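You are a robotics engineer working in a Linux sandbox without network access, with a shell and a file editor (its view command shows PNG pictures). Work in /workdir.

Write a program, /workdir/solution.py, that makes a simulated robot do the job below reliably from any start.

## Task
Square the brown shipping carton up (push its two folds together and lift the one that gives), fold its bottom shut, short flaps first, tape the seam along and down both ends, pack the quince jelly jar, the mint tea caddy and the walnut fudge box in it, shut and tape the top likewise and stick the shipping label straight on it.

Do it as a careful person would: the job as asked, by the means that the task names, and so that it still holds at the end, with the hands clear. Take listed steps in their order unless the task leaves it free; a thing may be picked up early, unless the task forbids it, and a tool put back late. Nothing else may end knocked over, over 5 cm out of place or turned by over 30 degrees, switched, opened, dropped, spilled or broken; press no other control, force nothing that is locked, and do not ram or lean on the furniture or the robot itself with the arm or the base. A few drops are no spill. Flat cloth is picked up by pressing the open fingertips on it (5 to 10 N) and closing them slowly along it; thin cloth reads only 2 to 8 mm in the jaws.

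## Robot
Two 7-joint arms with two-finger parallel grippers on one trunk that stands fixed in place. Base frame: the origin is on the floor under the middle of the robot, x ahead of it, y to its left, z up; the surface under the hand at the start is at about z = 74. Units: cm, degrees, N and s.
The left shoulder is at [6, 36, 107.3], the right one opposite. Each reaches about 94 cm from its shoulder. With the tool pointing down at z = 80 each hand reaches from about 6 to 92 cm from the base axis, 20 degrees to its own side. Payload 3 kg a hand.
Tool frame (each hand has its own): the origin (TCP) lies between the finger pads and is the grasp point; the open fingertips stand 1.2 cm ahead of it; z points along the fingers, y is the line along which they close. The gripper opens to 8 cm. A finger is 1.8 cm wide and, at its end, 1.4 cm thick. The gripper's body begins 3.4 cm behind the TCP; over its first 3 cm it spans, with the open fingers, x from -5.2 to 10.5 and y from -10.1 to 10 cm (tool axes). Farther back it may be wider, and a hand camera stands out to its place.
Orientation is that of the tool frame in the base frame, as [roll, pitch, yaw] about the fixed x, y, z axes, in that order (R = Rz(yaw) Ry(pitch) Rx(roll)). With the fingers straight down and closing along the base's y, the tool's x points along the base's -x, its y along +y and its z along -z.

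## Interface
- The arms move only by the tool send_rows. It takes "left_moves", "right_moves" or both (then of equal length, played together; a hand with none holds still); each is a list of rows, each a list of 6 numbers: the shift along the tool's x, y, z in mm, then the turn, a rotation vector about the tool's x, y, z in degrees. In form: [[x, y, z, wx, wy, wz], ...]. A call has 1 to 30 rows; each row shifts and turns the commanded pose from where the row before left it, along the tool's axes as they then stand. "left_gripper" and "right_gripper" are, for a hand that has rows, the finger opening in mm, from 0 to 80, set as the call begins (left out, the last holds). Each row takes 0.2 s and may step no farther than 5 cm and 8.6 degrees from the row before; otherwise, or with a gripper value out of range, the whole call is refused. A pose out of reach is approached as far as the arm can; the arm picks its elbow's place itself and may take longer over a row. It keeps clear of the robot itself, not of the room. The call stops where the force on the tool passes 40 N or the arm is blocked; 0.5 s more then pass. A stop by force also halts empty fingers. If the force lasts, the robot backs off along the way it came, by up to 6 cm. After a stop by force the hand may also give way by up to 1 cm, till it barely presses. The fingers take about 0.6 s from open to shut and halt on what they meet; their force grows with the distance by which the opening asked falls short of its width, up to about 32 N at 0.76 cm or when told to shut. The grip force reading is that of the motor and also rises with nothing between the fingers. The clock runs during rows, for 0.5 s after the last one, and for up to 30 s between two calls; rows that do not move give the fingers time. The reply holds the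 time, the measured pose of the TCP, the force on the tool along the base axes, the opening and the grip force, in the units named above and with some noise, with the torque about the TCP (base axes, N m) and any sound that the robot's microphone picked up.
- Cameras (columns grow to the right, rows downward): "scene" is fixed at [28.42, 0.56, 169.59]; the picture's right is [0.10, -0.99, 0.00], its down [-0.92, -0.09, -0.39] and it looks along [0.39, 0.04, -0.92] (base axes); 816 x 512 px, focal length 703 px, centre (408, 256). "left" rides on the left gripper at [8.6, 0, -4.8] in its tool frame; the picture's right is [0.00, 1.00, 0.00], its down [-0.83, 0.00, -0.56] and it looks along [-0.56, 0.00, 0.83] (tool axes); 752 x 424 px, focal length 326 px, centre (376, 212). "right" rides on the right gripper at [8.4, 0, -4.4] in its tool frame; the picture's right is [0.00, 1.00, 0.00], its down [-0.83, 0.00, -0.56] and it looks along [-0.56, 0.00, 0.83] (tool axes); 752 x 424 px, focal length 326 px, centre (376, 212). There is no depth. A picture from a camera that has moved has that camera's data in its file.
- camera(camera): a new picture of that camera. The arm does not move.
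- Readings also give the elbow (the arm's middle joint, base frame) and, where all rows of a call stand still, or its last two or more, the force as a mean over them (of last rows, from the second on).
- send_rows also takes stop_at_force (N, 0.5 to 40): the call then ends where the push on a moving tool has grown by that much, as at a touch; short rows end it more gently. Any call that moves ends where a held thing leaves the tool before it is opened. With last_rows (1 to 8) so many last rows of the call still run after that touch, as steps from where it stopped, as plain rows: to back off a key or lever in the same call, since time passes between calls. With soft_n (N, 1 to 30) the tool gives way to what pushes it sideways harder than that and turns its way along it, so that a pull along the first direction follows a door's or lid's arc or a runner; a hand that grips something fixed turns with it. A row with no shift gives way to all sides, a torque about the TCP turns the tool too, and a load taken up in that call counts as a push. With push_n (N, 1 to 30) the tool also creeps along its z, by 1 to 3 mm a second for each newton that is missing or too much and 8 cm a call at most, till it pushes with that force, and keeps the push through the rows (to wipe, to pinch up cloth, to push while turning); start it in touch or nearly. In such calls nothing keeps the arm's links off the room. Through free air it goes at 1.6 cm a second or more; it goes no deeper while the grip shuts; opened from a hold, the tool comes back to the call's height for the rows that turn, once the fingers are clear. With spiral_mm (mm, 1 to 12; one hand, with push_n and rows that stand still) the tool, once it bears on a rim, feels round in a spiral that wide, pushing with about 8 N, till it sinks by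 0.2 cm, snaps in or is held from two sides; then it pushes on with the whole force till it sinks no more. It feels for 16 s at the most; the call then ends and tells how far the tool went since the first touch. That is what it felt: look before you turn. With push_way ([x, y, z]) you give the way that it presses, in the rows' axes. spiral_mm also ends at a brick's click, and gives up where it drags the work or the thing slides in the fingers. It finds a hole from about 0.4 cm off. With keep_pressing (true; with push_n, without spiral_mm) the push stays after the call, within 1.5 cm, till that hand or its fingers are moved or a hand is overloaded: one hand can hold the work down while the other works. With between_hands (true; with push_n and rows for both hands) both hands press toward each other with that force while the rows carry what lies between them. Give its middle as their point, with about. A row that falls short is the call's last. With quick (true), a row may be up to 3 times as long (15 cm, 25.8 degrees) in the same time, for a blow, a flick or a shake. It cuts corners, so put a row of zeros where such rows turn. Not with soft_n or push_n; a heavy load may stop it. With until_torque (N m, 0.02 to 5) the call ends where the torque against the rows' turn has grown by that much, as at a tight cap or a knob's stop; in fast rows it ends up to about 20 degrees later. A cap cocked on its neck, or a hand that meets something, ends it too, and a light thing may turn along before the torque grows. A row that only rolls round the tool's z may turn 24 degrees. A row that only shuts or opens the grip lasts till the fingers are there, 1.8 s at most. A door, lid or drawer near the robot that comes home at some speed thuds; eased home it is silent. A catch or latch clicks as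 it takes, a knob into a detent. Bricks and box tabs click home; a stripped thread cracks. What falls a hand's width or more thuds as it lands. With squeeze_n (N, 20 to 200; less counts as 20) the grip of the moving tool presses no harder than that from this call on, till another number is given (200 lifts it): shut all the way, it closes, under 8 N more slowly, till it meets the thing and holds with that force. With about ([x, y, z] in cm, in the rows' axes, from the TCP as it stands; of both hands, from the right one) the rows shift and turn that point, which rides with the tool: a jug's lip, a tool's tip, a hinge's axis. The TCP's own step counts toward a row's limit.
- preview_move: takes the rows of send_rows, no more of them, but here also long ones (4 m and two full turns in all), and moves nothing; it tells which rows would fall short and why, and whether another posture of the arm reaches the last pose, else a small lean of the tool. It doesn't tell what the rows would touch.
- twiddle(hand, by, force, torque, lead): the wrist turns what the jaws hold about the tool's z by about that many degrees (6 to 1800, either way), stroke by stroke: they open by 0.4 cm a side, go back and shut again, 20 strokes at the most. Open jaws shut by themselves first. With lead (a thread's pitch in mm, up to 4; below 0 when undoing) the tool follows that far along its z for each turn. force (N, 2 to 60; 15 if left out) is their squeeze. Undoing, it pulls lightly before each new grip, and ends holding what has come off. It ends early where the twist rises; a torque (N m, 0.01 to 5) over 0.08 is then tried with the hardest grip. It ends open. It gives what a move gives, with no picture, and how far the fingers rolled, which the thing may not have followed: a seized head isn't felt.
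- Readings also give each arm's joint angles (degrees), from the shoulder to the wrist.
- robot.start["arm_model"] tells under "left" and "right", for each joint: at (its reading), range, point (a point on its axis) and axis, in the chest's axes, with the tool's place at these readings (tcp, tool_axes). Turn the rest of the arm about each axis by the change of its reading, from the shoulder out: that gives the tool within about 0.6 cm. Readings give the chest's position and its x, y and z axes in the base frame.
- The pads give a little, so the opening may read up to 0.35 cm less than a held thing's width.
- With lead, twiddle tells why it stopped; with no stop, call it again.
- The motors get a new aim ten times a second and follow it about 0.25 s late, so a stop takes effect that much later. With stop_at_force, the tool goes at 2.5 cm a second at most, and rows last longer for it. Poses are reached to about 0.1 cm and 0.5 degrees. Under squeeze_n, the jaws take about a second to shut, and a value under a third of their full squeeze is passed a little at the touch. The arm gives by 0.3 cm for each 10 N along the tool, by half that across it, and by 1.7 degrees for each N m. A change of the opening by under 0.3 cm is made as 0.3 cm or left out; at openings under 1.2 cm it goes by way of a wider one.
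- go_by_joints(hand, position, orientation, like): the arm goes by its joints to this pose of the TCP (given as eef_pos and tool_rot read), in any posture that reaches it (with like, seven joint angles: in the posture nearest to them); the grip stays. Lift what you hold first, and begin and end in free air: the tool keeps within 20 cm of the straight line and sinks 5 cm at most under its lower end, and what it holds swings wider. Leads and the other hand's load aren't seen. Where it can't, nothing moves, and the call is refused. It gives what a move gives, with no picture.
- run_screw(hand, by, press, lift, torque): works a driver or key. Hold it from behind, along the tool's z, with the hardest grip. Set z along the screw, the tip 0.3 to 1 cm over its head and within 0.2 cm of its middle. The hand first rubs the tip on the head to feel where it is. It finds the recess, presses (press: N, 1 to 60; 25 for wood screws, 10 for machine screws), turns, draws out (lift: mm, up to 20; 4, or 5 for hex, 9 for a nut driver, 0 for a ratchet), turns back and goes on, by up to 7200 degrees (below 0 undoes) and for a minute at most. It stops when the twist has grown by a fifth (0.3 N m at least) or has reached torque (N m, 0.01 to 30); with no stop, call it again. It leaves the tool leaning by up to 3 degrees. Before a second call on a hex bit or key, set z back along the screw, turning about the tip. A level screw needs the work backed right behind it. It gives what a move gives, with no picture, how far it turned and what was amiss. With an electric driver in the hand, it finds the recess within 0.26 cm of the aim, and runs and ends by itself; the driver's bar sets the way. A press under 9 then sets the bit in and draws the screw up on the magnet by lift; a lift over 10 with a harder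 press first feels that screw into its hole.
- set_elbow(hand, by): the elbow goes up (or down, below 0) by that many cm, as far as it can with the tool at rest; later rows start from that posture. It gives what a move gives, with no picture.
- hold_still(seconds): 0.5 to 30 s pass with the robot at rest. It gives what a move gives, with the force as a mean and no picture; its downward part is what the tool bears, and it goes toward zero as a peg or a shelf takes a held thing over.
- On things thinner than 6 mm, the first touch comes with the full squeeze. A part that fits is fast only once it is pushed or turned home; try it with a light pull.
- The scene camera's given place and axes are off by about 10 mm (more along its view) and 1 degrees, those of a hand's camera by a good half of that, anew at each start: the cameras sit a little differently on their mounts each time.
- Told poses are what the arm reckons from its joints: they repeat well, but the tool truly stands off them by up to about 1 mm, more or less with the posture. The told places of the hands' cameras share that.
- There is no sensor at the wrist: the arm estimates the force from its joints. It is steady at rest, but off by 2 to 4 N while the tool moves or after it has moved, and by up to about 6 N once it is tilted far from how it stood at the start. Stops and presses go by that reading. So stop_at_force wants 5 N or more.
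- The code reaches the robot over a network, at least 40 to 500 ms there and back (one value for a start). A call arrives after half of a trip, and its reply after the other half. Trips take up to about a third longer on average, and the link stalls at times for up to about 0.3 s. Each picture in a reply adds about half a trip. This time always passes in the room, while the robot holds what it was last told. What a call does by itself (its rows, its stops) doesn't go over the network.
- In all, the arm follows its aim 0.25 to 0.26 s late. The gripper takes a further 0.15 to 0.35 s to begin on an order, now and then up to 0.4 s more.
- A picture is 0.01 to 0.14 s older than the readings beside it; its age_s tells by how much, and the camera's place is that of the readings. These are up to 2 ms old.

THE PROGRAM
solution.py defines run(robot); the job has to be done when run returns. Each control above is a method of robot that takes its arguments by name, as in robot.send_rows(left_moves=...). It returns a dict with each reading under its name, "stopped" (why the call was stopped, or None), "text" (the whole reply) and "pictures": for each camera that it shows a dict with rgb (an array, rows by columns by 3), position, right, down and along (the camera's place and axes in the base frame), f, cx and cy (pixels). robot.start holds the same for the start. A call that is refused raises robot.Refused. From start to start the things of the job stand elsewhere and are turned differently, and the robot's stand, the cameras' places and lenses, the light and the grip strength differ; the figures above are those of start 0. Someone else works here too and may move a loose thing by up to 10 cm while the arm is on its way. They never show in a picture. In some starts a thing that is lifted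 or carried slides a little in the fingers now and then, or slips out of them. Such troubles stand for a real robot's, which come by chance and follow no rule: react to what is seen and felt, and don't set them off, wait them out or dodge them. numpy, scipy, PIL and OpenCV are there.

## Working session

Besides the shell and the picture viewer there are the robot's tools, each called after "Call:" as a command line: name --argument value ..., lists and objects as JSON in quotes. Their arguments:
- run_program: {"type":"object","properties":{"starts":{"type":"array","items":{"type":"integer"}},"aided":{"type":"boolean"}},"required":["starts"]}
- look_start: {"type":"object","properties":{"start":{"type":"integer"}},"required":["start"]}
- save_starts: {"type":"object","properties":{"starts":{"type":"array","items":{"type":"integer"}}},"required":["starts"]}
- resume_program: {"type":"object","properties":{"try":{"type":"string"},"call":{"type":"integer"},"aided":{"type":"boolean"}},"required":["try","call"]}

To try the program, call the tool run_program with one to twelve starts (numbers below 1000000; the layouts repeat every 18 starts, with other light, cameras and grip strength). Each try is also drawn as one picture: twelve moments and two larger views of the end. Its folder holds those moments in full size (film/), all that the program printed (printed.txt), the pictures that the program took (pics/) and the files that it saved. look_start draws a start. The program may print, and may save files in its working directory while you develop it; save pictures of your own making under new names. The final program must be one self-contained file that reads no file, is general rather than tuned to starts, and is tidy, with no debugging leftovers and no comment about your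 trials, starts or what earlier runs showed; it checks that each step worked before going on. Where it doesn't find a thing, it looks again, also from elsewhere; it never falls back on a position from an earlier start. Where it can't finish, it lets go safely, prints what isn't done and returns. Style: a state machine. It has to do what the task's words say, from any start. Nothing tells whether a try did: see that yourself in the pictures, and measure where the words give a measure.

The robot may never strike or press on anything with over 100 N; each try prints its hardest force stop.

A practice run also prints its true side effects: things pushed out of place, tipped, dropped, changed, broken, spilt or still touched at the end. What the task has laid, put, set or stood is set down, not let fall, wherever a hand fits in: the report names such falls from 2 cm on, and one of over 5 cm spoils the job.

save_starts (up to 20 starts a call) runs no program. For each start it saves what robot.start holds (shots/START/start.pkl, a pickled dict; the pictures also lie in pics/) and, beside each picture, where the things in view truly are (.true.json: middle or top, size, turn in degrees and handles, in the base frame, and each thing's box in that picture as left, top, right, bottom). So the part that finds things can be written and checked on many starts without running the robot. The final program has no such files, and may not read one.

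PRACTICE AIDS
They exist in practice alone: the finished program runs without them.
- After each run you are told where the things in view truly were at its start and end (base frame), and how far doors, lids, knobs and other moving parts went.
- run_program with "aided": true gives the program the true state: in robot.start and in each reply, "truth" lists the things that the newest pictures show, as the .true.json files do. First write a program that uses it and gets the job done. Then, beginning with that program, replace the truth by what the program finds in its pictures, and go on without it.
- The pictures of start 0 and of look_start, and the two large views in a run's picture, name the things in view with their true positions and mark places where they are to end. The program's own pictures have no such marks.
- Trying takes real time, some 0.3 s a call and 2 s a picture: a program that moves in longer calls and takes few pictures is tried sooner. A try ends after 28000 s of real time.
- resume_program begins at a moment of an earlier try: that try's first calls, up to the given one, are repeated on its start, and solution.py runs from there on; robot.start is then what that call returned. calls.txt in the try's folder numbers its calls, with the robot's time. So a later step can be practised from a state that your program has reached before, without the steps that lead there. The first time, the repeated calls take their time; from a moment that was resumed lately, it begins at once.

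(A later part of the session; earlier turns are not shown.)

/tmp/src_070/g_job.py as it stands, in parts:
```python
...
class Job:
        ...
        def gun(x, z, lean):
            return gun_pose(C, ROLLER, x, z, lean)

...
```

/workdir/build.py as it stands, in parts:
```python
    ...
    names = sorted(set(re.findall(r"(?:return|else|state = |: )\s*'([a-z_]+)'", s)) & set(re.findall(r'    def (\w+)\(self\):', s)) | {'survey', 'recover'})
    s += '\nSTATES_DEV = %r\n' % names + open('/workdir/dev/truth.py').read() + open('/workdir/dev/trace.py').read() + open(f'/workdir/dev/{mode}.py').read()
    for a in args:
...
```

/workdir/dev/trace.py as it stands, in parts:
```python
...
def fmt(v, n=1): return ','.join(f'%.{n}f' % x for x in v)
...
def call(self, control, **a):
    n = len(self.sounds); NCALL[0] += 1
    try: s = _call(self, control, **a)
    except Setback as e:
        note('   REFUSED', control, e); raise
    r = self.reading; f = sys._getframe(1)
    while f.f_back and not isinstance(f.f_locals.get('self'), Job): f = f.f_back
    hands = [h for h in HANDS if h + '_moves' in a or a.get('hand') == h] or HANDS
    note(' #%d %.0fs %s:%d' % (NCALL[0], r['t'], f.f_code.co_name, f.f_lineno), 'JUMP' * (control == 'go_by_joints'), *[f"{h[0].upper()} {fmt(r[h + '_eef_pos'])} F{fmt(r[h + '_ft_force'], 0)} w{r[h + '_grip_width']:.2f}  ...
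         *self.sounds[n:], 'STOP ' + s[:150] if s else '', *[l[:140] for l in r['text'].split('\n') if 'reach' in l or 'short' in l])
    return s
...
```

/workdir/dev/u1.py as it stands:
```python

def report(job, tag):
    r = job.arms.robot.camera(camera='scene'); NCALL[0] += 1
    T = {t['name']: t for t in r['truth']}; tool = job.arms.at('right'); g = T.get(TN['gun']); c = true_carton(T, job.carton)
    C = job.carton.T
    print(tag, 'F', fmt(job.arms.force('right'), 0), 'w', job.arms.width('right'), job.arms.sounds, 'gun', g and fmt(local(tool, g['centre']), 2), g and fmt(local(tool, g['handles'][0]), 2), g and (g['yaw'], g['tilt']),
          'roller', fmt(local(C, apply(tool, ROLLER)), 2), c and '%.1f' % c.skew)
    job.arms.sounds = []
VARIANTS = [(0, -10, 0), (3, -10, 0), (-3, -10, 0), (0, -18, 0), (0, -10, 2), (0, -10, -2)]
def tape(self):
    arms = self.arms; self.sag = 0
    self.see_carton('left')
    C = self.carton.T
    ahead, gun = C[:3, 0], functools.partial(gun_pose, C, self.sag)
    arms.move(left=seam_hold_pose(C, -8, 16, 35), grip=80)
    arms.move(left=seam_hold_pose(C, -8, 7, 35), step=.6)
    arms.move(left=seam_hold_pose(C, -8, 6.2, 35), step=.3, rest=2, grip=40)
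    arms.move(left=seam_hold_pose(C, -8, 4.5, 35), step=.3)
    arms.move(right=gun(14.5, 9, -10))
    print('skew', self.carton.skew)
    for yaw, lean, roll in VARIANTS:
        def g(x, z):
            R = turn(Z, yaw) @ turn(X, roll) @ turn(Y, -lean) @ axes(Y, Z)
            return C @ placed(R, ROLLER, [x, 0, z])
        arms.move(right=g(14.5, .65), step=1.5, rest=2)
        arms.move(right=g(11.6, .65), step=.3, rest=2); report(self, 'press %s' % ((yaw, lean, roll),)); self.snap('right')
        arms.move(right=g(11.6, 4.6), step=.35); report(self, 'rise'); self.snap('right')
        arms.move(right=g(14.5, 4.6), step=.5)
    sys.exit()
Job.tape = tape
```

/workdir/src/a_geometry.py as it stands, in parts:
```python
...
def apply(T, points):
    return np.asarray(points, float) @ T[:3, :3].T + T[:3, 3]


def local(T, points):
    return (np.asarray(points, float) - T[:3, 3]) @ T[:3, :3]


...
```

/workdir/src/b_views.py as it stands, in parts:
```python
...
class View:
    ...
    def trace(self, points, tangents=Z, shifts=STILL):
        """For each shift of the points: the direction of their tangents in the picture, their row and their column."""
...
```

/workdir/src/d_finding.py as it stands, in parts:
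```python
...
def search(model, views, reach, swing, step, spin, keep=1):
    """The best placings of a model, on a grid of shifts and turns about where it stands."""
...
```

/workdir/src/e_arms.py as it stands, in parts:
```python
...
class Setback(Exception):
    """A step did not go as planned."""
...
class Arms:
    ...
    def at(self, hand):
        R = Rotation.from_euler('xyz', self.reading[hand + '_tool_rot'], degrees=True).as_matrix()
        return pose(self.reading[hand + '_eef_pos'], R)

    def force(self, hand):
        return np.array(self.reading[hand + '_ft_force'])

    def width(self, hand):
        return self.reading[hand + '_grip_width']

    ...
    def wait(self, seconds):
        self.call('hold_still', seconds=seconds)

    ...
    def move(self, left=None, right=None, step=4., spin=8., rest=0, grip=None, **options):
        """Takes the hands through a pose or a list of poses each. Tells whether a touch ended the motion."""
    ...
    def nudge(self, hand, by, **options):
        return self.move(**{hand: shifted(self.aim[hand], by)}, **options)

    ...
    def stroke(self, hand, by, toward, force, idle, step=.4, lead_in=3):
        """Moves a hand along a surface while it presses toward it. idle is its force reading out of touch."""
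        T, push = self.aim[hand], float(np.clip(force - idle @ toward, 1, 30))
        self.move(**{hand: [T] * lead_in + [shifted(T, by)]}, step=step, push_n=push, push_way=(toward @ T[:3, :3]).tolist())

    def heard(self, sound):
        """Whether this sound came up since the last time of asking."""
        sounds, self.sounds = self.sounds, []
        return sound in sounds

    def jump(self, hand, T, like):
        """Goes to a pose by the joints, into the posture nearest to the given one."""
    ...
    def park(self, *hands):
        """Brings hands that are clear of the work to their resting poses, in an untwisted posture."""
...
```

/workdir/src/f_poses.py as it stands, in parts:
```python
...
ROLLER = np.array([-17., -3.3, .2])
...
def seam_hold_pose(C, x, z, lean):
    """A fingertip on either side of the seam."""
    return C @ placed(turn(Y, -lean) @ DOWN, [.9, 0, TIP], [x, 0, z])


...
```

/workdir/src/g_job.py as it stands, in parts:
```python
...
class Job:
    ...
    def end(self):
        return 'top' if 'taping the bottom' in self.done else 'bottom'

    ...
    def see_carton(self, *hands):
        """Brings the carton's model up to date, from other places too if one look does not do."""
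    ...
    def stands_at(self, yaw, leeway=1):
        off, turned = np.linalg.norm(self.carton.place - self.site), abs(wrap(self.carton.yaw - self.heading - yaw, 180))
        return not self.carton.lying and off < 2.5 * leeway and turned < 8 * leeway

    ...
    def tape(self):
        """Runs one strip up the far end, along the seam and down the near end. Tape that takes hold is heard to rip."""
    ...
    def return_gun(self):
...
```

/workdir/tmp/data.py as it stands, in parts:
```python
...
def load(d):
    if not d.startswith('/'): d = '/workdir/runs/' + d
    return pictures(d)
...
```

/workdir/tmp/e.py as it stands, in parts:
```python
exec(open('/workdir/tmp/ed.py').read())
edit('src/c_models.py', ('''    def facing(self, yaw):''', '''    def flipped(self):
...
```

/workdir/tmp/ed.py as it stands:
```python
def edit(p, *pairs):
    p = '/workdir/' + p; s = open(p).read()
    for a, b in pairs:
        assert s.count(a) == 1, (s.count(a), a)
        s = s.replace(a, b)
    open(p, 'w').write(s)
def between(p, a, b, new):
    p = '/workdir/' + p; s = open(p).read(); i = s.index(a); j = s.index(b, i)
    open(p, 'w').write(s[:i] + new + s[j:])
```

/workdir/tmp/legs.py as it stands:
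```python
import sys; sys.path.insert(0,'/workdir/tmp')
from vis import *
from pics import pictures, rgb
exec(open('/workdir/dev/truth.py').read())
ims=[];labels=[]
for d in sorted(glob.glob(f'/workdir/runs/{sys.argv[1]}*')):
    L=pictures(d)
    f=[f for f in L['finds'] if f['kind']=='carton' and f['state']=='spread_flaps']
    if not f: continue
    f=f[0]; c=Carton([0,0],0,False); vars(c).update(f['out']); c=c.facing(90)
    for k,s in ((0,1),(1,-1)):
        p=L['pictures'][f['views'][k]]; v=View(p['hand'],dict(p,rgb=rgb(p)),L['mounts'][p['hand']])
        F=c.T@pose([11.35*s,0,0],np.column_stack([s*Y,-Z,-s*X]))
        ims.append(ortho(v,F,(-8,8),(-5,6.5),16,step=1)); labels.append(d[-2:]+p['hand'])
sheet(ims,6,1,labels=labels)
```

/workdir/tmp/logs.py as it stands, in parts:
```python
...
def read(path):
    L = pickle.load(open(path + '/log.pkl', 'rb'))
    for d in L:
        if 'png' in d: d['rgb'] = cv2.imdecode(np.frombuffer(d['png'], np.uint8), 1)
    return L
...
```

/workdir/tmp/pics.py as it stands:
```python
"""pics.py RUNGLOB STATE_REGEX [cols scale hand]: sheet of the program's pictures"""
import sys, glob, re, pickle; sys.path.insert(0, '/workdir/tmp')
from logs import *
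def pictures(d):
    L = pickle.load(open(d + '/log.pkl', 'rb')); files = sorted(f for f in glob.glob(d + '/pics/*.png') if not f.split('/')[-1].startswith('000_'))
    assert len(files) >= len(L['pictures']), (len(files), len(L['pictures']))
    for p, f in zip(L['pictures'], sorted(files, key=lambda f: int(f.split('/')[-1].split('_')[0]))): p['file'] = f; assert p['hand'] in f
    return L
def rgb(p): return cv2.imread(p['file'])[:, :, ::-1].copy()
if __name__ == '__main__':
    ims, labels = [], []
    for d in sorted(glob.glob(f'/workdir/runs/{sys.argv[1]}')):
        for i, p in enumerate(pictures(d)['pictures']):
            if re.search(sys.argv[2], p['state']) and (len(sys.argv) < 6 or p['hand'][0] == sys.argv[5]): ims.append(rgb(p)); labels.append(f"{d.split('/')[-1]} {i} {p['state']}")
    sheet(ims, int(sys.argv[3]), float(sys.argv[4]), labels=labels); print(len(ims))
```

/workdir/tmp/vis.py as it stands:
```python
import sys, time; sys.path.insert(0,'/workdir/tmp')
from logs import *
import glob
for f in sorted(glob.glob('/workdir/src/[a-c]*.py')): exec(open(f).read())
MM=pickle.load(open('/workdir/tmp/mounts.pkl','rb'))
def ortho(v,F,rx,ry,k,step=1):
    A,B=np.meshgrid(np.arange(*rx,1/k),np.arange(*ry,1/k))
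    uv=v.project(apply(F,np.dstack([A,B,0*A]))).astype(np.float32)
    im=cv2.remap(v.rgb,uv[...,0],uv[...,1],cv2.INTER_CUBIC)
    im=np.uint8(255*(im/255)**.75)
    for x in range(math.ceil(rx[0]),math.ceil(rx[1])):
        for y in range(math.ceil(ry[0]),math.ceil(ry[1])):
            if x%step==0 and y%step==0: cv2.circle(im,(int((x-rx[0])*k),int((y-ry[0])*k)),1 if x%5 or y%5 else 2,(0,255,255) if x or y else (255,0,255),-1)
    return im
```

Call:
resume_program --try "072_start48" --call 105 --aided true

```text
start 48: the program ran to its end; ended at 382 s after 57 calls; force stops 0; side effects: pc gun is still touched; pc carton back bottom is still touched; pc carton front bottom is still touched; picture: runs/075_start48/film.png
truly, at the start (base frame, cm): brown shipping carton middle [64.2, 1.5, 74.2], turned -90.0 degrees; quince jelly jar middle [54.6, 23.6, 78.7], turned -88.0 degrees; brown shipping carton inside top [59.7, 1.5, 81.8], turned -90.0 degrees; mint tea caddy middle [64.1, 23.9, 78.9], turned -88.0 degrees; walnut fudge box middle [73.6, 24.3, 77.2], turned -88.0 degrees; shipping label middle [72.0, -34.3, 82.7], turned -94.0 degrees; brown shipping carton back bottom flap middle [55.3, -13.5, 75.1], turned to 0.0 degrees (shut 90.0, open 0.0); gift board middle [64.1, 24.0, 74.6], turned -88.0 degrees; brown shipping carton back wall middle [64.2, -13.5, 75.1], turned to 178.0 degrees (shut 90.0, open 0.0); brown shipping carton left bottom flap middle [55.7, 5.0, 74.8], turned to 0.0 degrees (shut 90.0, open 0.0); brown shipping carton front bottom flap middle [55.3, 1.5, 74.2], turned to 0.0 degrees (shut 90.0, open 0.0); brown shipping carton left wall middle [64.2, 5.0, 74.8], turned to 2.0 degrees (shut 90.0, open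 0.0); brown shipping carton back top flap middle [73.1, -13.5, 75.1], turned to 0.0 degrees (shut 90.0, open 0.0); label feeder middle [74.6, -34.5, 78.9], turned -94.0 degrees; mailing board middle [64.5, -40.9, 74.6], turned -94.0 degrees; brown shipping carton left top flap middle [72.7, 5.0, 74.8], turned to 0.0 degrees (shut 90.0, open 0.0)
truly, at the end (base frame, cm): brown shipping carton middle [59.9, 1.5, 86.6], turned -180.0 degrees; quince jelly jar middle [54.6, 23.6, 78.7], turned -88.0 degrees; brown shipping carton inside top [60.0, -6.1, 91.1], turned -180.0 degrees; mint tea caddy middle [64.1, 23.9, 78.9], turned -88.0 degrees; walnut fudge box middle [73.6, 24.3, 77.2], turned -88.0 degrees; shipping label middle [72.0, -34.3, 82.7], turned -94.0 degrees; brown shipping carton right bottom flap middle [52.3, -6.3, 91.2], turned to 91.3 degrees (shut 90.0, open 0.0); red tape gun middle [81.0, -5.3, 103.2], turned -169.0 degrees; brown shipping carton right wall middle [48.5, -6.2, 86.6], turned to 87.4 degrees (shut 90.0, open 0.0); brown shipping carton back bottom flap middle [59.3, -10.0, 91.7], turned to 90.3 degrees (shut 90.0, open 0.0); brown shipping carton front bottom flap middle [59.9, -2.3, 91.7], turned to 90.4 degrees (shut 90.0, open 0.0); brown shipping carton back wall middle [59.3, -13.8, 86.6], turned to 92.6 degrees (shut 90.0, open 0.0); brown shipping carton left bottom flap middle [67.0, -6.0, 91.1], turned to 92.7 degrees (shut 90.0, open 0.0); brown shipping carton right top flap middle [48.5, -6.2, 78.2], turned to 0.3 degrees (shut 90.0, open 0.0); brown shipping carton front top flap middle [59.9, 1.5, 77.8], turned to 0.2 degrees (shut 90.0, open 0.0); brown shipping carton left wall middle [70.8, -6.1, 86.6], turned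 to 87.4 degrees (shut 90.0, open 0.0)
truly, parts that move: brown shipping carton back bottom flap turns from 90 (shut) to 0 (open) degrees: 0 at the start, 0 to 90.3 on the way, 90.3 at the end; brown shipping carton back wall turns from 90 (shut) to 0 (open) degrees: 178 at the start, 92.6 to 178 on the way, 92.6 at the end; brown shipping carton left bottom flap turns from 90 (shut) to 0 (open) degrees: 0 at the start, 0 to 92.7 on the way, 92.7 at the end; brown shipping carton front bottom flap turns from 90 (shut) to 0 (open) degrees: 0 at the start, 0 to 90.4 on the way, 90.4 at the end; brown shipping carton left wall turns from 90 (shut) to 0 (open) degrees: 2 at the start, 2 to 87.4 on the way, 87.4 at the end; brown shipping carton back top flap turns from 90 (shut) to 0 (open) degrees: 0 at the start, 0 to 0 on the way, 0 at the end; brown shipping carton left top flap turns from 90 (shut) to 0 (open) degrees: 0 at the start, 0 to 0 on the way, 0 at the end; brown shipping carton right bottom flap turns from 90 (shut) to 0 (open) degrees: 91.3 at the start, 91.3 to 91.3 on the way, 91.3 at the end
skew 88.0449962501805
press (0, -10, 0) F 4,-0,-4 w 2.23 ['rip'] gun -2.99,1.78,0.41 6.30,-0.25,0.29 (174.0, 91) roller 12.08,-0.15,0.52 87.4
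rise F 3,1,-4 w 2.25 [] gun -2.94,1.82,0.32 6.35,-0.22,0.19 (175.0, 91) roller 12.01,-0.21,4.39 87.4
press (3, -10, 0) F 6,-1,-4 w 2.26 [] gun -3.07,1.89,0.37 6.21,-0.25,0.25 (-179.0, 90) roller 11.98,-0.15,0.53 87.4
rise F 4,-1,-5 w 2.28 [] gun -3.02,1.91,0.34 6.24,-0.35,0.32 (-179.0, 90) roller 11.83,-0.11,4.39 87.4
press (-3, -10, 0) F 4,-0,-3 w 2.26 [] gun -3.12,1.84,0.41 6.16,-0.33,0.33 (175.0, 90) roller 11.86,-0.25,0.49 87.4
rise F 4,-1,-4 w 2.26 [] gun -3.09,1.85,0.38 6.09,-0.31,0.31 (175.0, 90) roller 11.75,-0.21,4.36 87.4
press (0, -18, 0) F 6,2,-3 w 2.29 ['snap'] gun -3.24,1.90,0.41 6.00,-0.39,0.30 (178.0, 90) roller 11.85,-0.13,0.34 87.4
rise F 4,-0,-5 w 2.29 [] gun -3.23,1.87,0.38 5.99,-0.45,0.34 (179.0, 90) roller 11.73,-0.14,4.26 87.4
press (0, -10, 2) F 6,-0,-4 w 2.28 [] gun -3.39,1.89,0.36 5.87,-0.39,0.37 (160.0, 92) roller 11.76,-0.19,0.37 87.4
rise F 5,0,-4 w 2.29 [] gun -3.35,1.97,0.40 5.79,-0.41,0.29 (159.0, 92) roller 11.64,-0.23,4.26 87.4
press (0, -10, -2) F 5,2,-4 w 2.29 [] gun -3.57,1.88,0.45 5.70,-0.39,0.39 (-160.0, 88) roller 11.72,-0.25,0.35 87.4
rise F 5,1,-5 w 2.29 [] gun -3.52,1.96,0.35 5.73,-0.42,0.29 (-159.0, 88) roller 11.61,-0.28,4.22 87.4
```

```bash
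cd /workdir && ls runs/075_start48/pics | tail -30 | tr '\n' ' '; python3 - <<'E'
import cv2, glob, numpy as np
f=sorted(glob.glob('/workdir/runs/075_start48/pics/*right.png'), key=lambda f:int(f.split('/')[-1].split('_')[0]))[-12:]
g=sorted(glob.glob('/workdir/runs/075_start48/pics/*scene.png'), key=lambda f:int(f.split('/')[-1].split('_')[0]))[-12:]
a=np.hstack([cv2.imread(f[0]),cv2.imread(f[1])]); b=np.hstack([cv2.resize(cv2.imread(x)[:424//2+40,200:200+376+70],(752,424)) for x in g[:2]])
cv2.imwrite('/workdir/tmp/m.png', np.vstack([a,b]))
E
```

```text
166_right.json 166_right.png 168_scene.json 168_scene.png 169_right.json 169_right.png 173_scene.json 173_scene.png 174_right.json 174_right.png 176_scene.json 176_scene.png 177_right.json 177_right.png 181_scene.json 181_scene.png 182_right.json 182_right.png 184_scene.json 184_scene.png 185_right.json 185_right.png 189_scene.json 189_scene.png 190_right.json 190_right.png 192_scene.json 192_scene.png 193_right.json 193_right.png 
```

View /workdir/tmp/m.png

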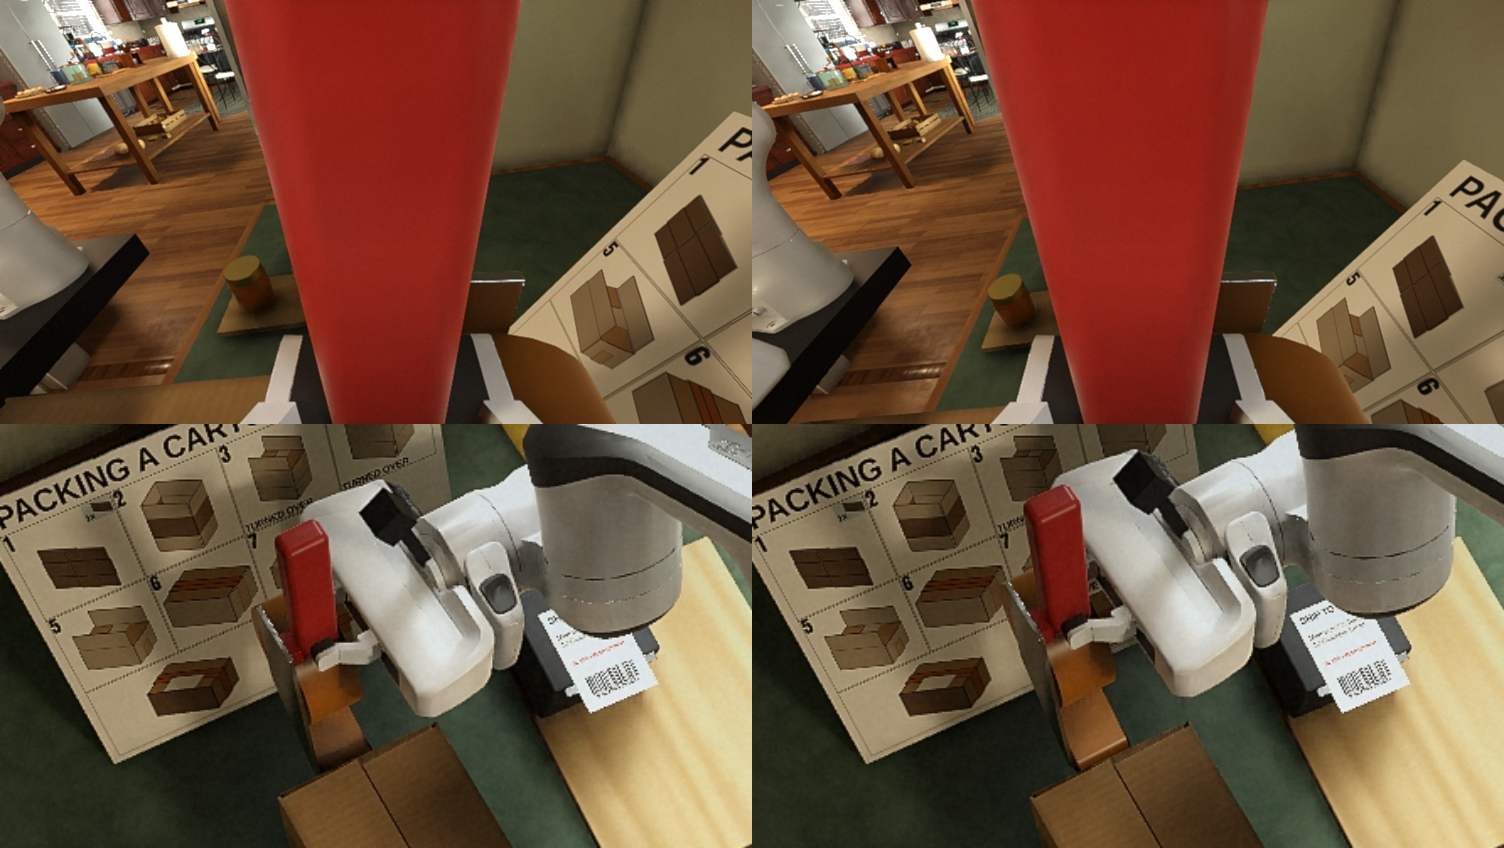

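```bash
cd /workdir && sed -n 100,104p runs/072_start48/calls.txt | cut -c1-400; ls runs/072_start48/pics | head -5; cat runs/072_start48/pics/$(ls runs/072_start48/pics | grep json | sed -n 20p) | head -c 900; ls shots | tr '\n' ' '; python3 - <<'E'
import pickle
s=pickle.load(open('/workdir/shots/1/start.pkl','rb')); print(s.keys()); print(s['text'][:1500])
E
```

```text
100 283.6 s send_rows
101 287.1 s send_rows
102 289.5 s send_rows
103 291.2 s send_rows
104 295.7 s send_rows
000_left.json
000_left.png
000_right.json
000_right.png
000_scene.json
{"position": [46.17, 15.25, 119.89], "right": [0.8686, 0.4954, 0.0012], "down": [0.385, -0.6767, 0.6275], "along": [0.3116, -0.5447, -0.7786], "f": 325.9, "cx": 376.0, "cy": 212.0, "age_s": 0.05}0 1 10 11 12 13 14 15 16 17 2 3 4 5 6 7 8 9 dict_keys(['stopped', 'text', 't', 'left_eef_pos', 'left_tool_rot', 'left_ft_force', 'left_wrist_torque', 'left_grip_width', 'left_gripper_force', 'left_joint angles', 'left_elbow', 'right_eef_pos', 'right_tool_rot', 'right_ft_force', 'right_wrist_torque', 'right_grip_width', 'right_gripper_force', 'right_joint angles', 'right_elbow', 'chest position', 'chest axes', 'pictures', 'arm_model'])
t: 0.0
left_eef_pos: [58.02, 26.74, 101.1]
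left_tool_rot: [-180.0, 0.0, 180.0]
left_ft_force: [0.0, 0.0, 0.0]
left_wrist_torque: [0.0, 0.0, 0.0]
left_grip_width: 8.01
left_gripper_force: 0.1
left_joint angles: [6.5, 0.7, 3.6, 127.1, 0.0, 52.2, 10.1]
left_elbow: [14.52, 34.5, 138.8]
right_eef_pos: [50.25, -19.53, 101.49]
right_tool_rot: [-180.0, 0.0, -180.0]
right_ft_force: [0.0, 0.0, 0.0]
right_wrist_torque: [0.0, 0.0, 0.0]
right_grip_width: 8.01
right_gripper_force: 0.1
right_joint angles: [15.1, -8.8, 5.2, 137.5, 1.0, 51.3, 19.7]
right_elbow: [9.0, -34.4, 139.8]
chest position: [-0.01, -0.01, 107.31]
chest axes: [[1.0, 0.0, 0.0], [0.0, 1.0, 0.0], [0.0, 0.0, 1.0]]
```

```bash
cd /workdir && export OMP_NUM_THREADS=1 && python3 - <<'E'
s=open('dev/u1.py').read()
i=s.index("def report"); j=s.index("VARIANTS =")
s=s[:i]+'''def report(job, tag):
    a = job.arms; a.wait(1); C = job.carton.T
    print(tag, 'F', fmt(a.force('right'), 1), 'w', a.width('right'), 'g', a.reading['right_gripper_force'], a.sounds, 'roller', fmt(local(C, apply(a.at('right'), ROLLER)), 2), 'tq', a.reading['right_wrist_torque'][1])
    a.sounds = []
'''+s[j:]
i=s.index("    print('skew'"); j=s.index("    sys.exit()")
s=s[:i]+'''    for lean in (-10, -25, -38):
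        arms.move(right=gun(14.5, .65, lean), step=1.5, rest=2); report(self, 'free %d' % lean)
        arms.move(right=gun(11.6, .65, lean), step=.3, rest=2); report(self, 'press')
        arms.move(right=gun(11.6, 2.6, lean), step=.35); report(self, 'rise')
        if lean == -10:
            arms.move(right=gun(13.2, 2.6, lean), step=.5)
            arms.move(right=gun(11.2, 2.6, lean), step=1); report(self, 'tap')
        arms.move(right=gun(11.6, 4.6, lean), step=.35); report(self, 'rise')
        arms.move(right=gun(14.5, 4.6, lean), step=.5)
'''+s[j:]
open('dev/u1.py','w').write(s)
exec(open('tmp/ed.py').read())
edit('dev/trace.py', ("w{r[h + '_grip_width']:.2f} q", "w{r[h + '_grip_width']:.2f}/{r[h + '_gripper_force']:.0f} q"))
E
python3 build.py shadow dev/u1.py --resume 072_start48 105
```

```text
shadow 1716 lines
```

Call:
resume_program --try "072_start48" --call 105

```text
start 48: the program ran to its end; ended at 488 s after 92 calls; force stops 0; side effects: pc gun is still touched; pc carton back bottom is still touched; pc carton front bottom is still touched; picture: runs/076_start48/film.png
truly, at the start (base frame, cm): brown shipping carton middle [64.2, 1.5, 74.2], turned -90.0 degrees; quince jelly jar middle [54.6, 23.6, 78.7], turned -88.0 degrees; brown shipping carton inside top [59.7, 1.5, 81.8], turned -90.0 degrees; mint tea caddy middle [64.1, 23.9, 78.9], turned -88.0 degrees; walnut fudge box middle [73.6, 24.3, 77.2], turned -88.0 degrees; shipping label middle [72.0, -34.3, 82.7], turned -94.0 degrees; brown shipping carton back bottom flap middle [55.3, -13.5, 75.1], turned to 0.0 degrees (shut 90.0, open 0.0); gift board middle [64.1, 24.0, 74.6], turned -88.0 degrees; brown shipping carton back wall middle [64.2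, -13.5, 75.1], turned to 178.0 degrees (shut 90.0, open 0.0); brown shipping carton left bottom flap middle [55.7, 5.0, 74.8], turned to 0.0 degrees (shut 90.0, open 0.0); brown shipping carton front bottom flap middle [55.3, 1.5, 74.2], turned to 0.0 degrees (shut 90.0, open 0.0); brown shipping carton left wall middle [64.2, 5.0, 74.8], turned to 2.0 degrees (shut 90.0, open 0.0); brown shipping carton back top flap middle [73.1, -13.5, 75.1], turned to 0.0 degrees (shut 90.0, open 0.0); label feeder middle [74.6, -34.5, 78.9], turned -94.0 degrees; mailing board middle [64.5, -40.9, 74.6], turned -94.0 degrees; brown shipping carton left top flap middle [72.7, 5.0, 74.8], turned to 0.0 degrees (shut 90.0, open 0.0)
truly, at the end (base frame, cm): brown shipping carton middle [58.5, -0.4, 86.6], turned 171.0 degrees; quince jelly jar middle [54.6, 23.6, 78.7], turned -88.0 degrees; brown shipping carton inside top [57.3, -8.0, 91.1], turned 171.0 degrees; mint tea caddy middle [64.1, 23.9, 78.9], turned -88.0 degrees; walnut fudge box middle [73.6, 24.3, 77.2], turned -88.0 degrees; shipping label middle [72.0, -34.3, 82.7], turned -94.0 degrees; brown shipping carton right bottom flap middle [49.6, -6.9, 91.2], turned to 91.2 degrees (shut 90.0, open 0.0); red tape gun middle [83.1, -12.0, 98.9], turned 171.0 degrees; brown shipping carton right wall middle [45.9, -6.1, 86.6], turned to 87.4 degrees (shut 90.0, open 0.0); brown shipping carton back bottom flap middle [56.0, -11.7, 91.7], turned to 90.3 degrees (shut 90.0, open 0.0); brown shipping carton front bottom flap middle [57.9, -4.2, 91.7], turned to 90.4 degrees (shut 90.0, open 0.0); brown shipping carton back wall middle [55.4, -15.5, 86.6], turned to 92.6 degrees (shut 90.0, open 0.0); brown shipping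 carton left bottom flap middle [64.2, -9.0, 91.2], turned to 92.5 degrees (shut 90.0, open 0.0); brown shipping carton right top flap middle [45.9, -6.1, 78.2], turned to 0.3 degrees (shut 90.0, open 0.0); brown shipping carton front top flap middle [58.5, -0.5, 77.8], turned to 0.8 degrees (shut 90.0, open 0.0); brown shipping carton left wall middle [68.0, -9.8, 86.6], turned to 87.4 degrees (shut 90.0, open 0.0)
truly, parts that move: brown shipping carton back bottom flap turns from 90 (shut) to 0 (open) degrees: 0 at the start, 0 to 90.3 on the way, 90.3 at the end; brown shipping carton back wall turns from 90 (shut) to 0 (open) degrees: 178 at the start, 92.6 to 178 on the way, 92.6 at the end; brown shipping carton left bottom flap turns from 90 (shut) to 0 (open) degrees: 0 at the start, 0 to 92.7 on the way, 92.5 at the end; brown shipping carton front bottom flap turns from 90 (shut) to 0 (open) degrees: 0 at the start, 0 to 90.4 on the way, 90.4 at the end; brown shipping carton left wall turns from 90 (shut) to 0 (open) degrees: 2 at the start, 2 to 87.4 on the way, 87.4 at the end; brown shipping carton back top flap turns from 90 (shut) to 0 (open) degrees: 0 at the start, 0 to 0.9 on the way, 0.9 at the end; brown shipping carton left top flap turns from 90 (shut) to 0 (open) degrees: 0 at the start, 0 to 0 on the way, 0 at the end; brown shipping carton right bottom flap turns from 90 (shut) to 0 (open) degrees: 91.3 at the start, 91.2 to 91.3 on the way, 91.2 at the end
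free -10 F 0.5,-0.7,-4.1 w 2.21 g 22.2 [] roller 14.56,-0.13,0.66 tq -0.14
press F 5.3,-0.3,-5.4 w 2.23 g 21.7 ['rip'] roller 12.09,-0.18,0.55 tq -0.74
rise F 2.8,0.7,-5.3 w 2.23 g 22.2 [] roller 12.04,-0.21,2.50 tq -0.67
tap F 5.7,-1.1,-4.7 w 2.29 g 22.1 ['rip'] roller 11.61,-0.14,2.56 tq -0.71
rise F 3.0,-0.2,-5.9 w 2.29 g 22.0 [] roller 11.69,-0.11,4.56 tq -0.23
free -25 F 1.8,0.3,-3.9 w 2.21 g 22.6 [] roller 14.50,-0.19,0.65 tq -0.06
press F 5.8,1.0,-4.6 w 2.26 g 21.7 ['rip'] roller 12.07,-0.22,0.49 tq -0.71
rise F 4.2,-0.4,-4.3 w 2.28 g 22.0 [] roller 11.99,-0.23,2.35 tq -0.57
rise F 3.7,0.5,-5.9 w 2.28 g 22.0 [] roller 11.98,-0.23,4.34 tq -0.63
free -10 F 1.6,0.0,-4.3 w 2.21 g 21.9 ['snap'] roller 14.33,0.16,0.83 tq -0.24
press F 4.3,-1.1,-3.7 w 2.26 g 22.1 ['rip'] roller 11.85,0.04,0.70 tq -0.67
rise F 4.2,-0.9,-4.3 w 2.26 g 22.1 [] roller 11.78,0.08,2.67 tq -0.49
tap F 4.6,-0.9,-4.3 w 2.31 g 22.3 ['rip'] roller 11.38,0.07,2.62 tq -0.56
rise F 4.1,-1.5,-3.9 w 2.29 g 22.0 [] roller 11.54,0.15,4.70 tq -0.22
free -25 F 1.5,-0.8,-4.4 w 2.21 g 21.9 [] roller 14.31,0.10,0.75 tq -0.19
press F 7.2,-1.2,-3.3 w 2.29 g 22.4 ['rip'] roller 11.83,0.07,0.68 tq -0.62
rise F 5.1,-1.3,-4.4 w 2.31 g 21.7 [] roller 11.73,0.08,2.60 tq -0.52
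rise F 3.7,-0.3,-4.4 w 2.31 g 21.7 [] roller 11.78,0.01,4.57 tq -0.51
free -38 F 1.4,0.8,-4.5 w 2.21 g 22.6 [] roller 14.31,0.07,0.71 tq -0.27
press F 4.9,-0.5,-3.7 w 2.35 g 22.4 [] roller 11.80,0.00,0.66 tq -0.71
rise F 2.6,-1.1,-4.7 w 2.37 g 21.6 [] roller 11.68,0.02,2.61 tq -0.67
rise F 4.5,-2.3,-4.6 w 2.38 g 22.0 ['rip'] roller 11.63,-0.04,4.59 tq -0.6
```

```bash
cd /workdir && cat > tmp/rips.py <<'E'
import sys, glob, re
for d in sum((sorted(glob.glob('/workdir/runs/' + g)) for g in sys.argv[1:]), []):
    try: T = open(d + '/trace.txt').read()
    except OSError: continue
    for m in re.finditer(r'== tape \d after call (\d+)\n(.*?)== check_tape', T, re.S):
        out = []
        for l in m[2].split('\n'):
            k = re.match(r' #\d+ \d+s (\w+):(\d+) .* e-?\d+ ?(.*?)(STOP|$)', l)
            if k and k[3].strip(): out.append(''.join(w[0] for w in k[3].split()))
        g = re.search(r'R \S+ F\S+ w\S+/(\d+)', m[2])
        print(d[-11:-8] + '/' + d[-2:] + '#' + m[1], g and g[1] or '', ' '.join(out))
E
python3 tmp/rips.py '069*' '070*' '072*' '073*' | awk '{k=""; for(i=2;i<=NF;i++) k=k" "$i; n[k]++; e[k]=$1} END {for(k in n) print n[k], k, e[k]}' | sort -rn; grep -E '^ #(12[2-9]|13[0-9]) ' runs/073_start38/trace.txt | sed 's/ q[-0-9,]* e-*[0-9]*//g' | cut -c1-150
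```

```text
18  r rr r rrr rrr s 072/47#103
11  r rr r rrr rrr r s 072/49#103
5  r rr r rrr rrr rr s 072/49#320
5  r rr r rrr rrr r rr s 072/52#100
4  072/38#233
3  r rr r rrr rrr rsr s 070/30#374
3  r rr r rrr rrr r rsr s 072/52#302
3  r rr r rrr rrr r r s 070/20#100
1  rsrsr rr r rrr rrr rsr s 070/27#311
1  rsr srr r rrr rrr rr s 072/40#354
1  r sr rrr rrr r s 072/48#324
1  r sr rrr rrr r r rr s 072/48#105
 #122 321s tape:1321  R 42.0,-4.3,107.9 F-2,-0,-5 w2.20 
 #123 323s tape:1321  R 38.5,-3.9,105.0 F0,-0,-4 w2.20 
 #124 326s tape:1322  L 69.3,-6.5,100.9 F0,-1,1 w6.00 
 #125 328s tape:1323  L 69.4,-6.5,93.9 F-0,-1,2 w6.00 
 #126 330s tape:1324  L 69.4,-6.6,93.2 F-1,-2,12 w5.97 
 #127 331s tape:1325  R 35.9,-3.7,102.5 F-2,2,-3 w2.20 
 #128 334s tape:1327  R 34.9,-3.6,98.3 F-2,1,-3 w2.20 
 #129 337s tape:1330  R 35.8,-3.6,98.3 F-7,1,-2 w2.20 rip 
 #130 340s tape:1331  R 36.0,-3.6,95.4 F-10,0,-2 w2.25 rip rip 
 #131 341s tape:1333  R 34.3,-3.5,95.4 F-3,-0,-4 w2.25 
 #132 343s tape:1336  L 69.4,-6.5,101.5 F-0,-2,0 w6.00 
 #133 346s tape:1337  L 52.0,34.0,113.0 F1,-0,1 w8.00 
 #134 348s tape:1338  R 49.1,-5.2,118.0 F-0,-0,-3 w2.23 snap 
 #136 351s return_gun:1344  R 61.9,-20.3,117.3 F-3,1,-1 w0.00 thud STOP stopped in row 5 (right hand): the held thing left the tool; the commanded pos
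 #137 352s recover:1476  L 52.0,33.9,113.0 F1,-0,1 w8.00 R 61.9,-20.3,117.3 F-2,0,-1 w0.00 
 #138 354s recover:1483  L 52.0,33.9,113.0 F1,-0,1 w8.00 
 #139 355s recover:1486  L 52.0,34.0,114.5 F0,-0,0 w8.00 
```

```bash
cd /workdir && export OMP_NUM_THREADS=1 && python3 tmp/rips.py '069*' '070*' '072*' | awk '{ split($1,a,"#"); if (a[2]<200) print }' | tr '\n' ';'; python3 tmp/legs.py '0[67][90]'; diff <(sed -n '/def tape/,/def return_gun/p' runs/069_start19/solution.py | head -60) <(sed -n '/def tape/,/def return_gun/p' src/g_job.py) | grep '^<' | head -40
```

```text
069/19#99  r rr r rrr rrr s;069/21#102  r rr r rrr rrr r r s;069/22#99  r rr r rrr rrr r rr s;069/23#99  r rr r rrr rrr r s;069/25#103  r rr r rrr rrr s;069/26#99  r rr r rrr rrr rr s;069/28#110  r rr r rrr rrr r rr s;069/32#110  r rr r rrr rrr r s;069/33#108  r rr r rrr rrr r r s;069/35#98  r rr r rrr rrr s;070/20#100  r rr r rrr rrr r r s;070/27#102  r rr r rrr rrr r s;070/30#104  r rr r rrr rrr r s;072/37#101  r rr r rrr rrr rr s;072/38#101  ;072/38#145  ;072/38#189  ;072/39#104  r rr r rrr rrr s;072/39#150  r rr r rrr rrr s;072/39#196  r rr r rrr rrr s;072/40#100  r rr r rrr rrr s;072/40#146  r rr r rrr rrr r s;072/42#103  r rr r rrr rrr r s;072/43#105  r rr r rrr rrr s;072/43#151  r rr r rrr rrr rr s;072/47#103  r rr r rrr rrr s;072/47#149  r rr r rrr rrr r s;072/48#105  r sr rrr rrr r r rr s;072/49#103  r rr r rrr rrr r s;072/52#100  r rr r rrr rrr r rr s;<         """Runs one strip up the far end, along the seam and down the near end."""
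<         arms.move(right=GUN_CARRY, spin=7, rest=2)
<         roller = find_roller(self.snap('right'))
<         if roller is None:
<             return 'return_gun'
<         ahead = C[:3, 0]
< 
<         def gun(x, z, lean):
<             return gun_pose(C, roller, x, z, lean)
< 
<         arms.move(right=gun(14.5, .65, -10), step=1.5)
<         arms.move(right=gun(11.7, .65, -10), step=.3, rest=2)
<         arms.move(right=[gun(11.7, 4.6, -10), gun(12.9, 5.2, -10), gun(12.7, 7.6, -10), gun(10.4, 7.6, -6)], step=.35, spin=1)
<         arms.stroke('right', -10.4 * ahead, -Z, 9)
<         arms.stroke('right', -10.7 * ahead, -Z, 9)
<         arms.move(right=gun(-12, 7.5, 45), step=.6, spin=4)
<         arms.move(right=[gun(-14, 6, 65), gun(-13.6, 4.4, 75)], step=.6, spin=4)
<         arms.stroke('right', 0 * Z, ahead, 7, lead_in=9)
<         arms.stroke('right', -2.9 * Z, ahead, 7, step=.25, lead_in=0)
<         arms.nudge('right', -2 * ahead, step=.6)
<         self.carton.flaps[0], self.carton.taped[0] = 90, TrueTraceback (most recent call last):
  File "/workdir/tmp/legs.py", line 7, in <module>
    L=pictures(d)
  File "/workdir/tmp/pics.py", line 5, in pictures
    L = pickle.load(open(d + '/log.pkl', 'rb')); files = sorted(f for f in glob.glob(d + '/pics/*.png') if not f.split('/')[-1].startswith('000_'))
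                    ~~~~^^^^^^^^^^^^^^^^^^^^^^
FileNotFoundError: [Errno 2] No such file or directory: '/workdir/runs/060_start0/log.pkl'
```

View /workdir/tmp/m.png

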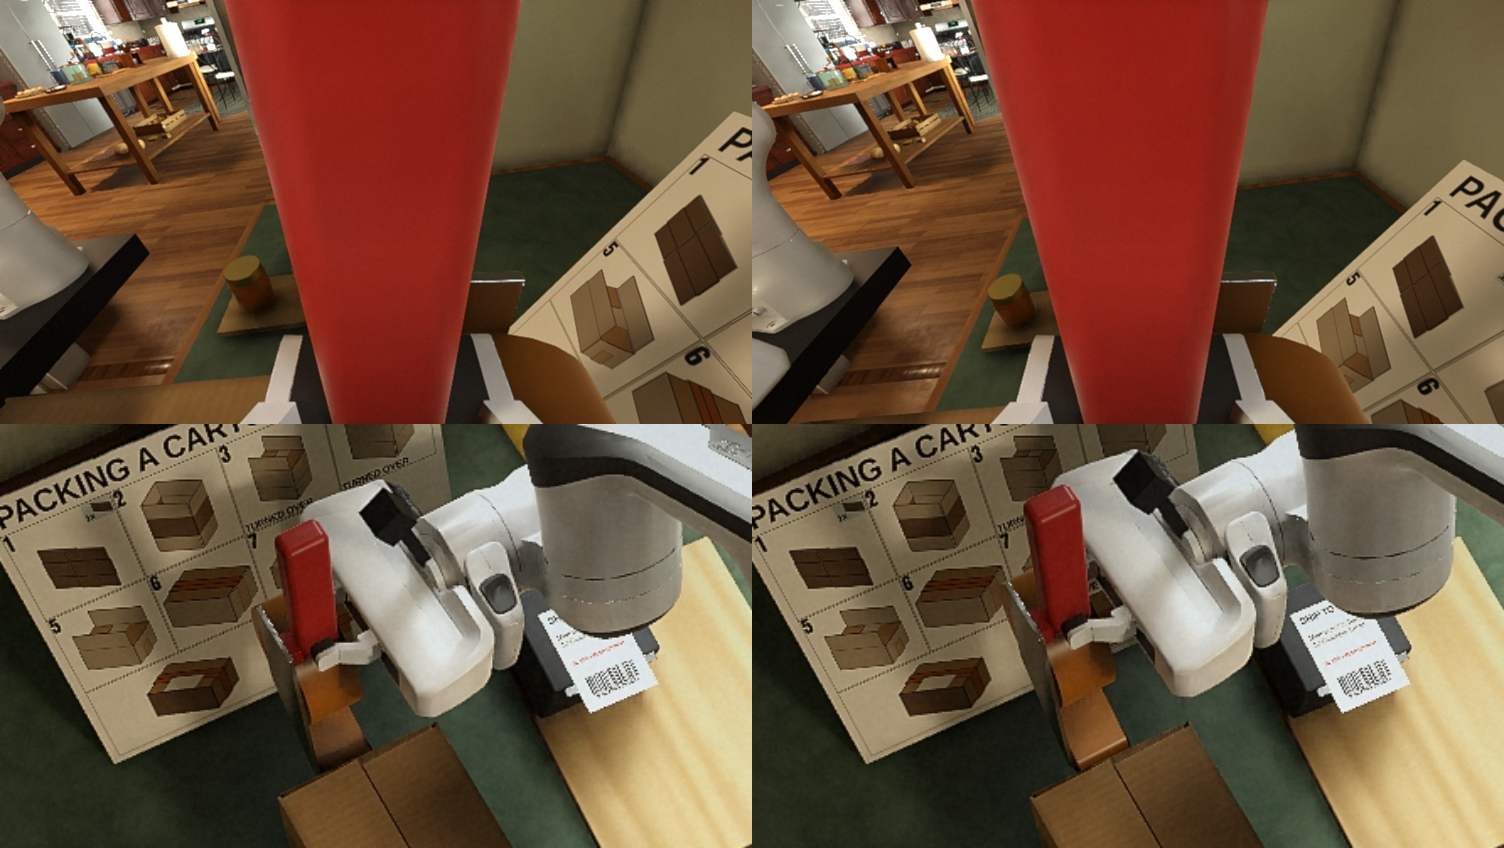

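```bash
cd /workdir && export OMP_NUM_THREADS=1 && python3 tmp/legs.py 069
```

```text
(no output)
```

View /workdir/tmp/m.png

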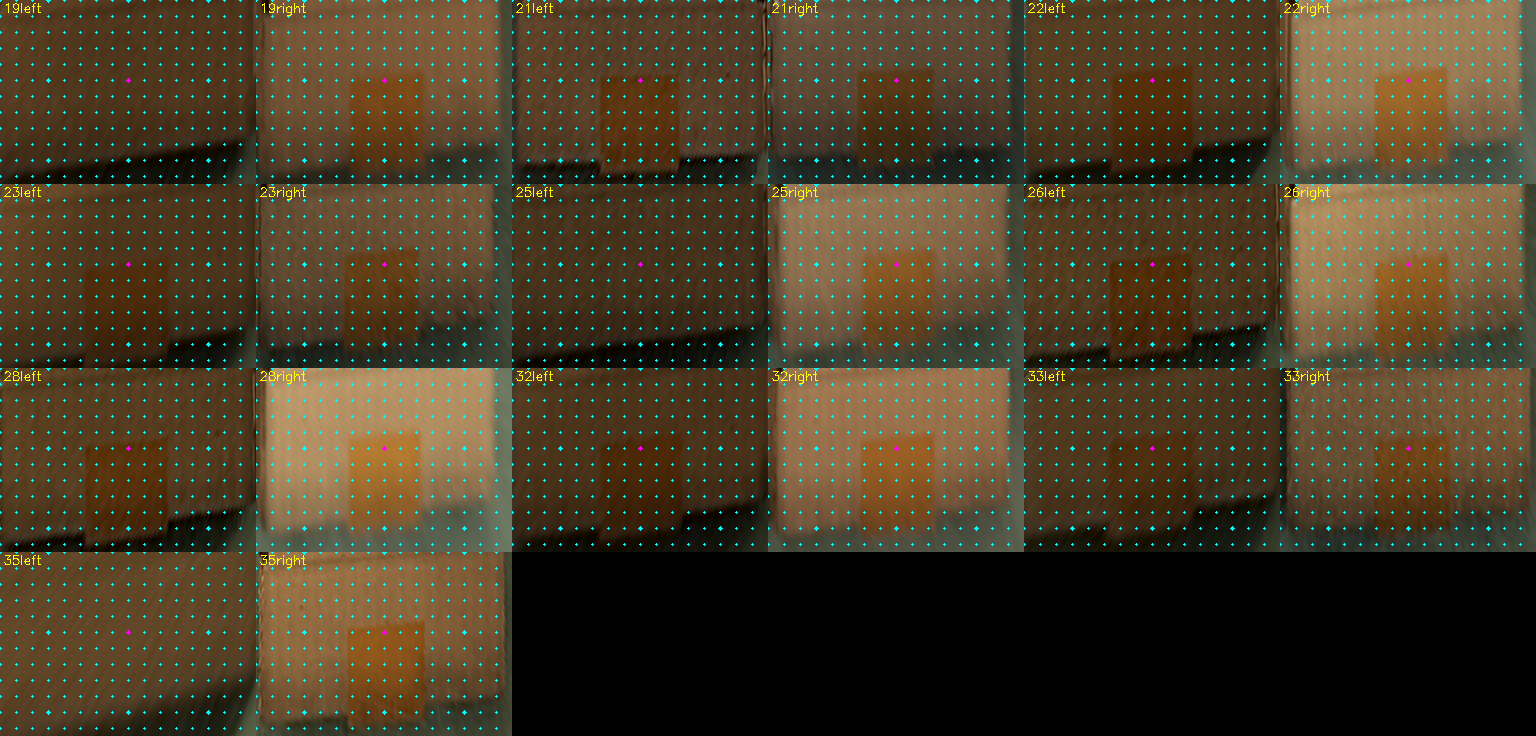

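```bash
cd /workdir && export OMP_NUM_THREADS=1 && python3 - <<'E'
exec(open('tmp/ed.py').read())
between('src/g_job.py', "    def tape(self):", "    def return_gun(self):", '''    def tape(self):
        """Runs one strip up the far end, along the seam and down the near end. Tape that takes hold is heard to rip."""
        arms = self.arms
        self.see_carton('left')
        if not self.stands_at(0, 2):
            return 'return_gun'
        C = self.carton.T
        gun = functools.partial(gun_pose, C, self.sag)
        arms.move(left=seam_hold_pose(C, -8, 16, 35), grip=80)
        arms.move(left=seam_hold_pose(C, -8, 7, 35), step=.6)
        arms.move(left=seam_hold_pose(C, -8, 6.2, 35), step=.3, rest=2, grip=40)
        arms.move(left=seam_hold_pose(C, -8, 4.5, 35), step=.3)
        idle = self.tape_far_end(gun)
        arms.sounds.clear()
        arms.move(left=seam_hold_pose(C, -8, 4.7, 35), step=.3)
        arms.stroke('right', -10.4 * C[:3, 0], -Z, 12.5, idle)
        arms.nudge('left', 4 * Z - 2 * C[:3, 0], step=.6)
        arms.park('left')
        arms.stroke('right', -10.7 * C[:3, 0], -Z, 12.5, idle)
        self.carton.flaps[0], self.carton.taped[0] = 90, True
        self.ends_taped = self.tape_near_end(gun)
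        return 'return_gun'

    def tape_far_end(self, gun):
        """Rolls the tape up the far end and onto the top. Returns the hand's force reading out of touch.

        A weak grip gives before the roller presses hard enough. Where the tape does not take, it is dabbed on.
        """
        arms = self.arms
        arms.sounds.clear()
        for x in (11.7, 11.2, 10.7):
            arms.move(right=gun(14.5, 9, -10))
            arms.move(right=gun(14.5, .65, -10), step=1.5)
            for stretches, z in enumerate((.65, 2.6, 4.6), 1):
                arms.move(right=gun(x, z, -10), step=.3, rest=2)
                for step in (1, 2):
                    if arms.rips() < stretches:
                        arms.move(right=gun(13.2, z, -10), step=.5)
                        arms.move(right=gun(x - .5, z, -10), step=step, rest=2)
            arms.move(right=[gun(12.9, 5.2, -10), gun(12.7, 7.6, -10), gun(10.4, 7.6, -6)], step=.35, spin=1, rest=2)
            if arms.rips() >= 3:
                idle = arms.force('right')
                arms.move(right=gun(10.4, 4.5, -6), step=.2, stop_at_force=6)
                if arms.rips() >= 3:
                    return idle
        raise Setback('the tape did not take hold on the far end')

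    def tape_near_end(self, gun):
        """Rolls the tape down the near end and tears it off. Tells whether it took hold there in one piece."""
        arms, C, before = self.arms, self.carton.T, len(self.arms.sounds)
        arms.nudge('right', 1.2 * Z, step=.4)
        arms.move(right=[gun(-11.2, 6.8, 15), gun(-11.7, 7.1, 32), gun(-12, 7.4, 46), gun(-12.4, 7.3, 60)], step=.6, spin=4)
        arms.move(left=seam_hold_pose(C, 4.7, 13, 6), grip=60)
        arms.move(left=seam_hold_pose(C, 4.7, 6, 6), step=1)
        arms.move(left=seam_hold_pose(C, 4.7, 4.6, 6), step=.3)
        arms.move(right=gun(-14, 6, 65), step=.6, spin=4)
        for force in (8, 11, 14):
            arms.move(right=gun(-13.6, 4.4, 75), step=.6, spin=4, rest=3)
            idle = arms.force('right')
            arms.stroke('right', 0 * Z, C[:3, 0], force, idle, lead_in=9)
            arms.stroke('right', -2.9 * Z, C[:3, 0], force, idle, step=.25, lead_in=0)
            arms.nudge('right', -2 * C[:3, 0], step=.6)
            if len(arms.sounds) > before:
                break
        arms.nudge('left', 9 * Z, step=2)
        arms.park('left')
        arms.move(right=[gun(-15, 8, 60), gun(-12, 14, 20)], spin=5)
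        return arms.sounds[:before + 1] == ['rip'] * (before + 1)

''')
between('src/e_arms.py', "    def heard(self, sound):", "    def jump(", '''    def rips(self):
        """How often tape was heard to take hold since it last snapped."""
        return list(itertools.takewhile(lambda sound: sound != 'snap', reversed(self.sounds))).count('rip')

''')
E
grep -n "heard" src/*; python3 build.py shadow --until tip_over --resume 072_start48 96
```

```text
src/e_arms.py:57:        self.sounds += re.findall(r'\w+', ' '.join(re.findall(r'heard:(.*)', self.reading['text'])))
src/e_arms.py:107:        """How often tape was heard to take hold since it last snapped."""
src/g_job.py:372:        """Runs one strip up the far end, along the seam and down the near end. Tape that takes hold is heard to rip."""
shadow 1707 lines
```

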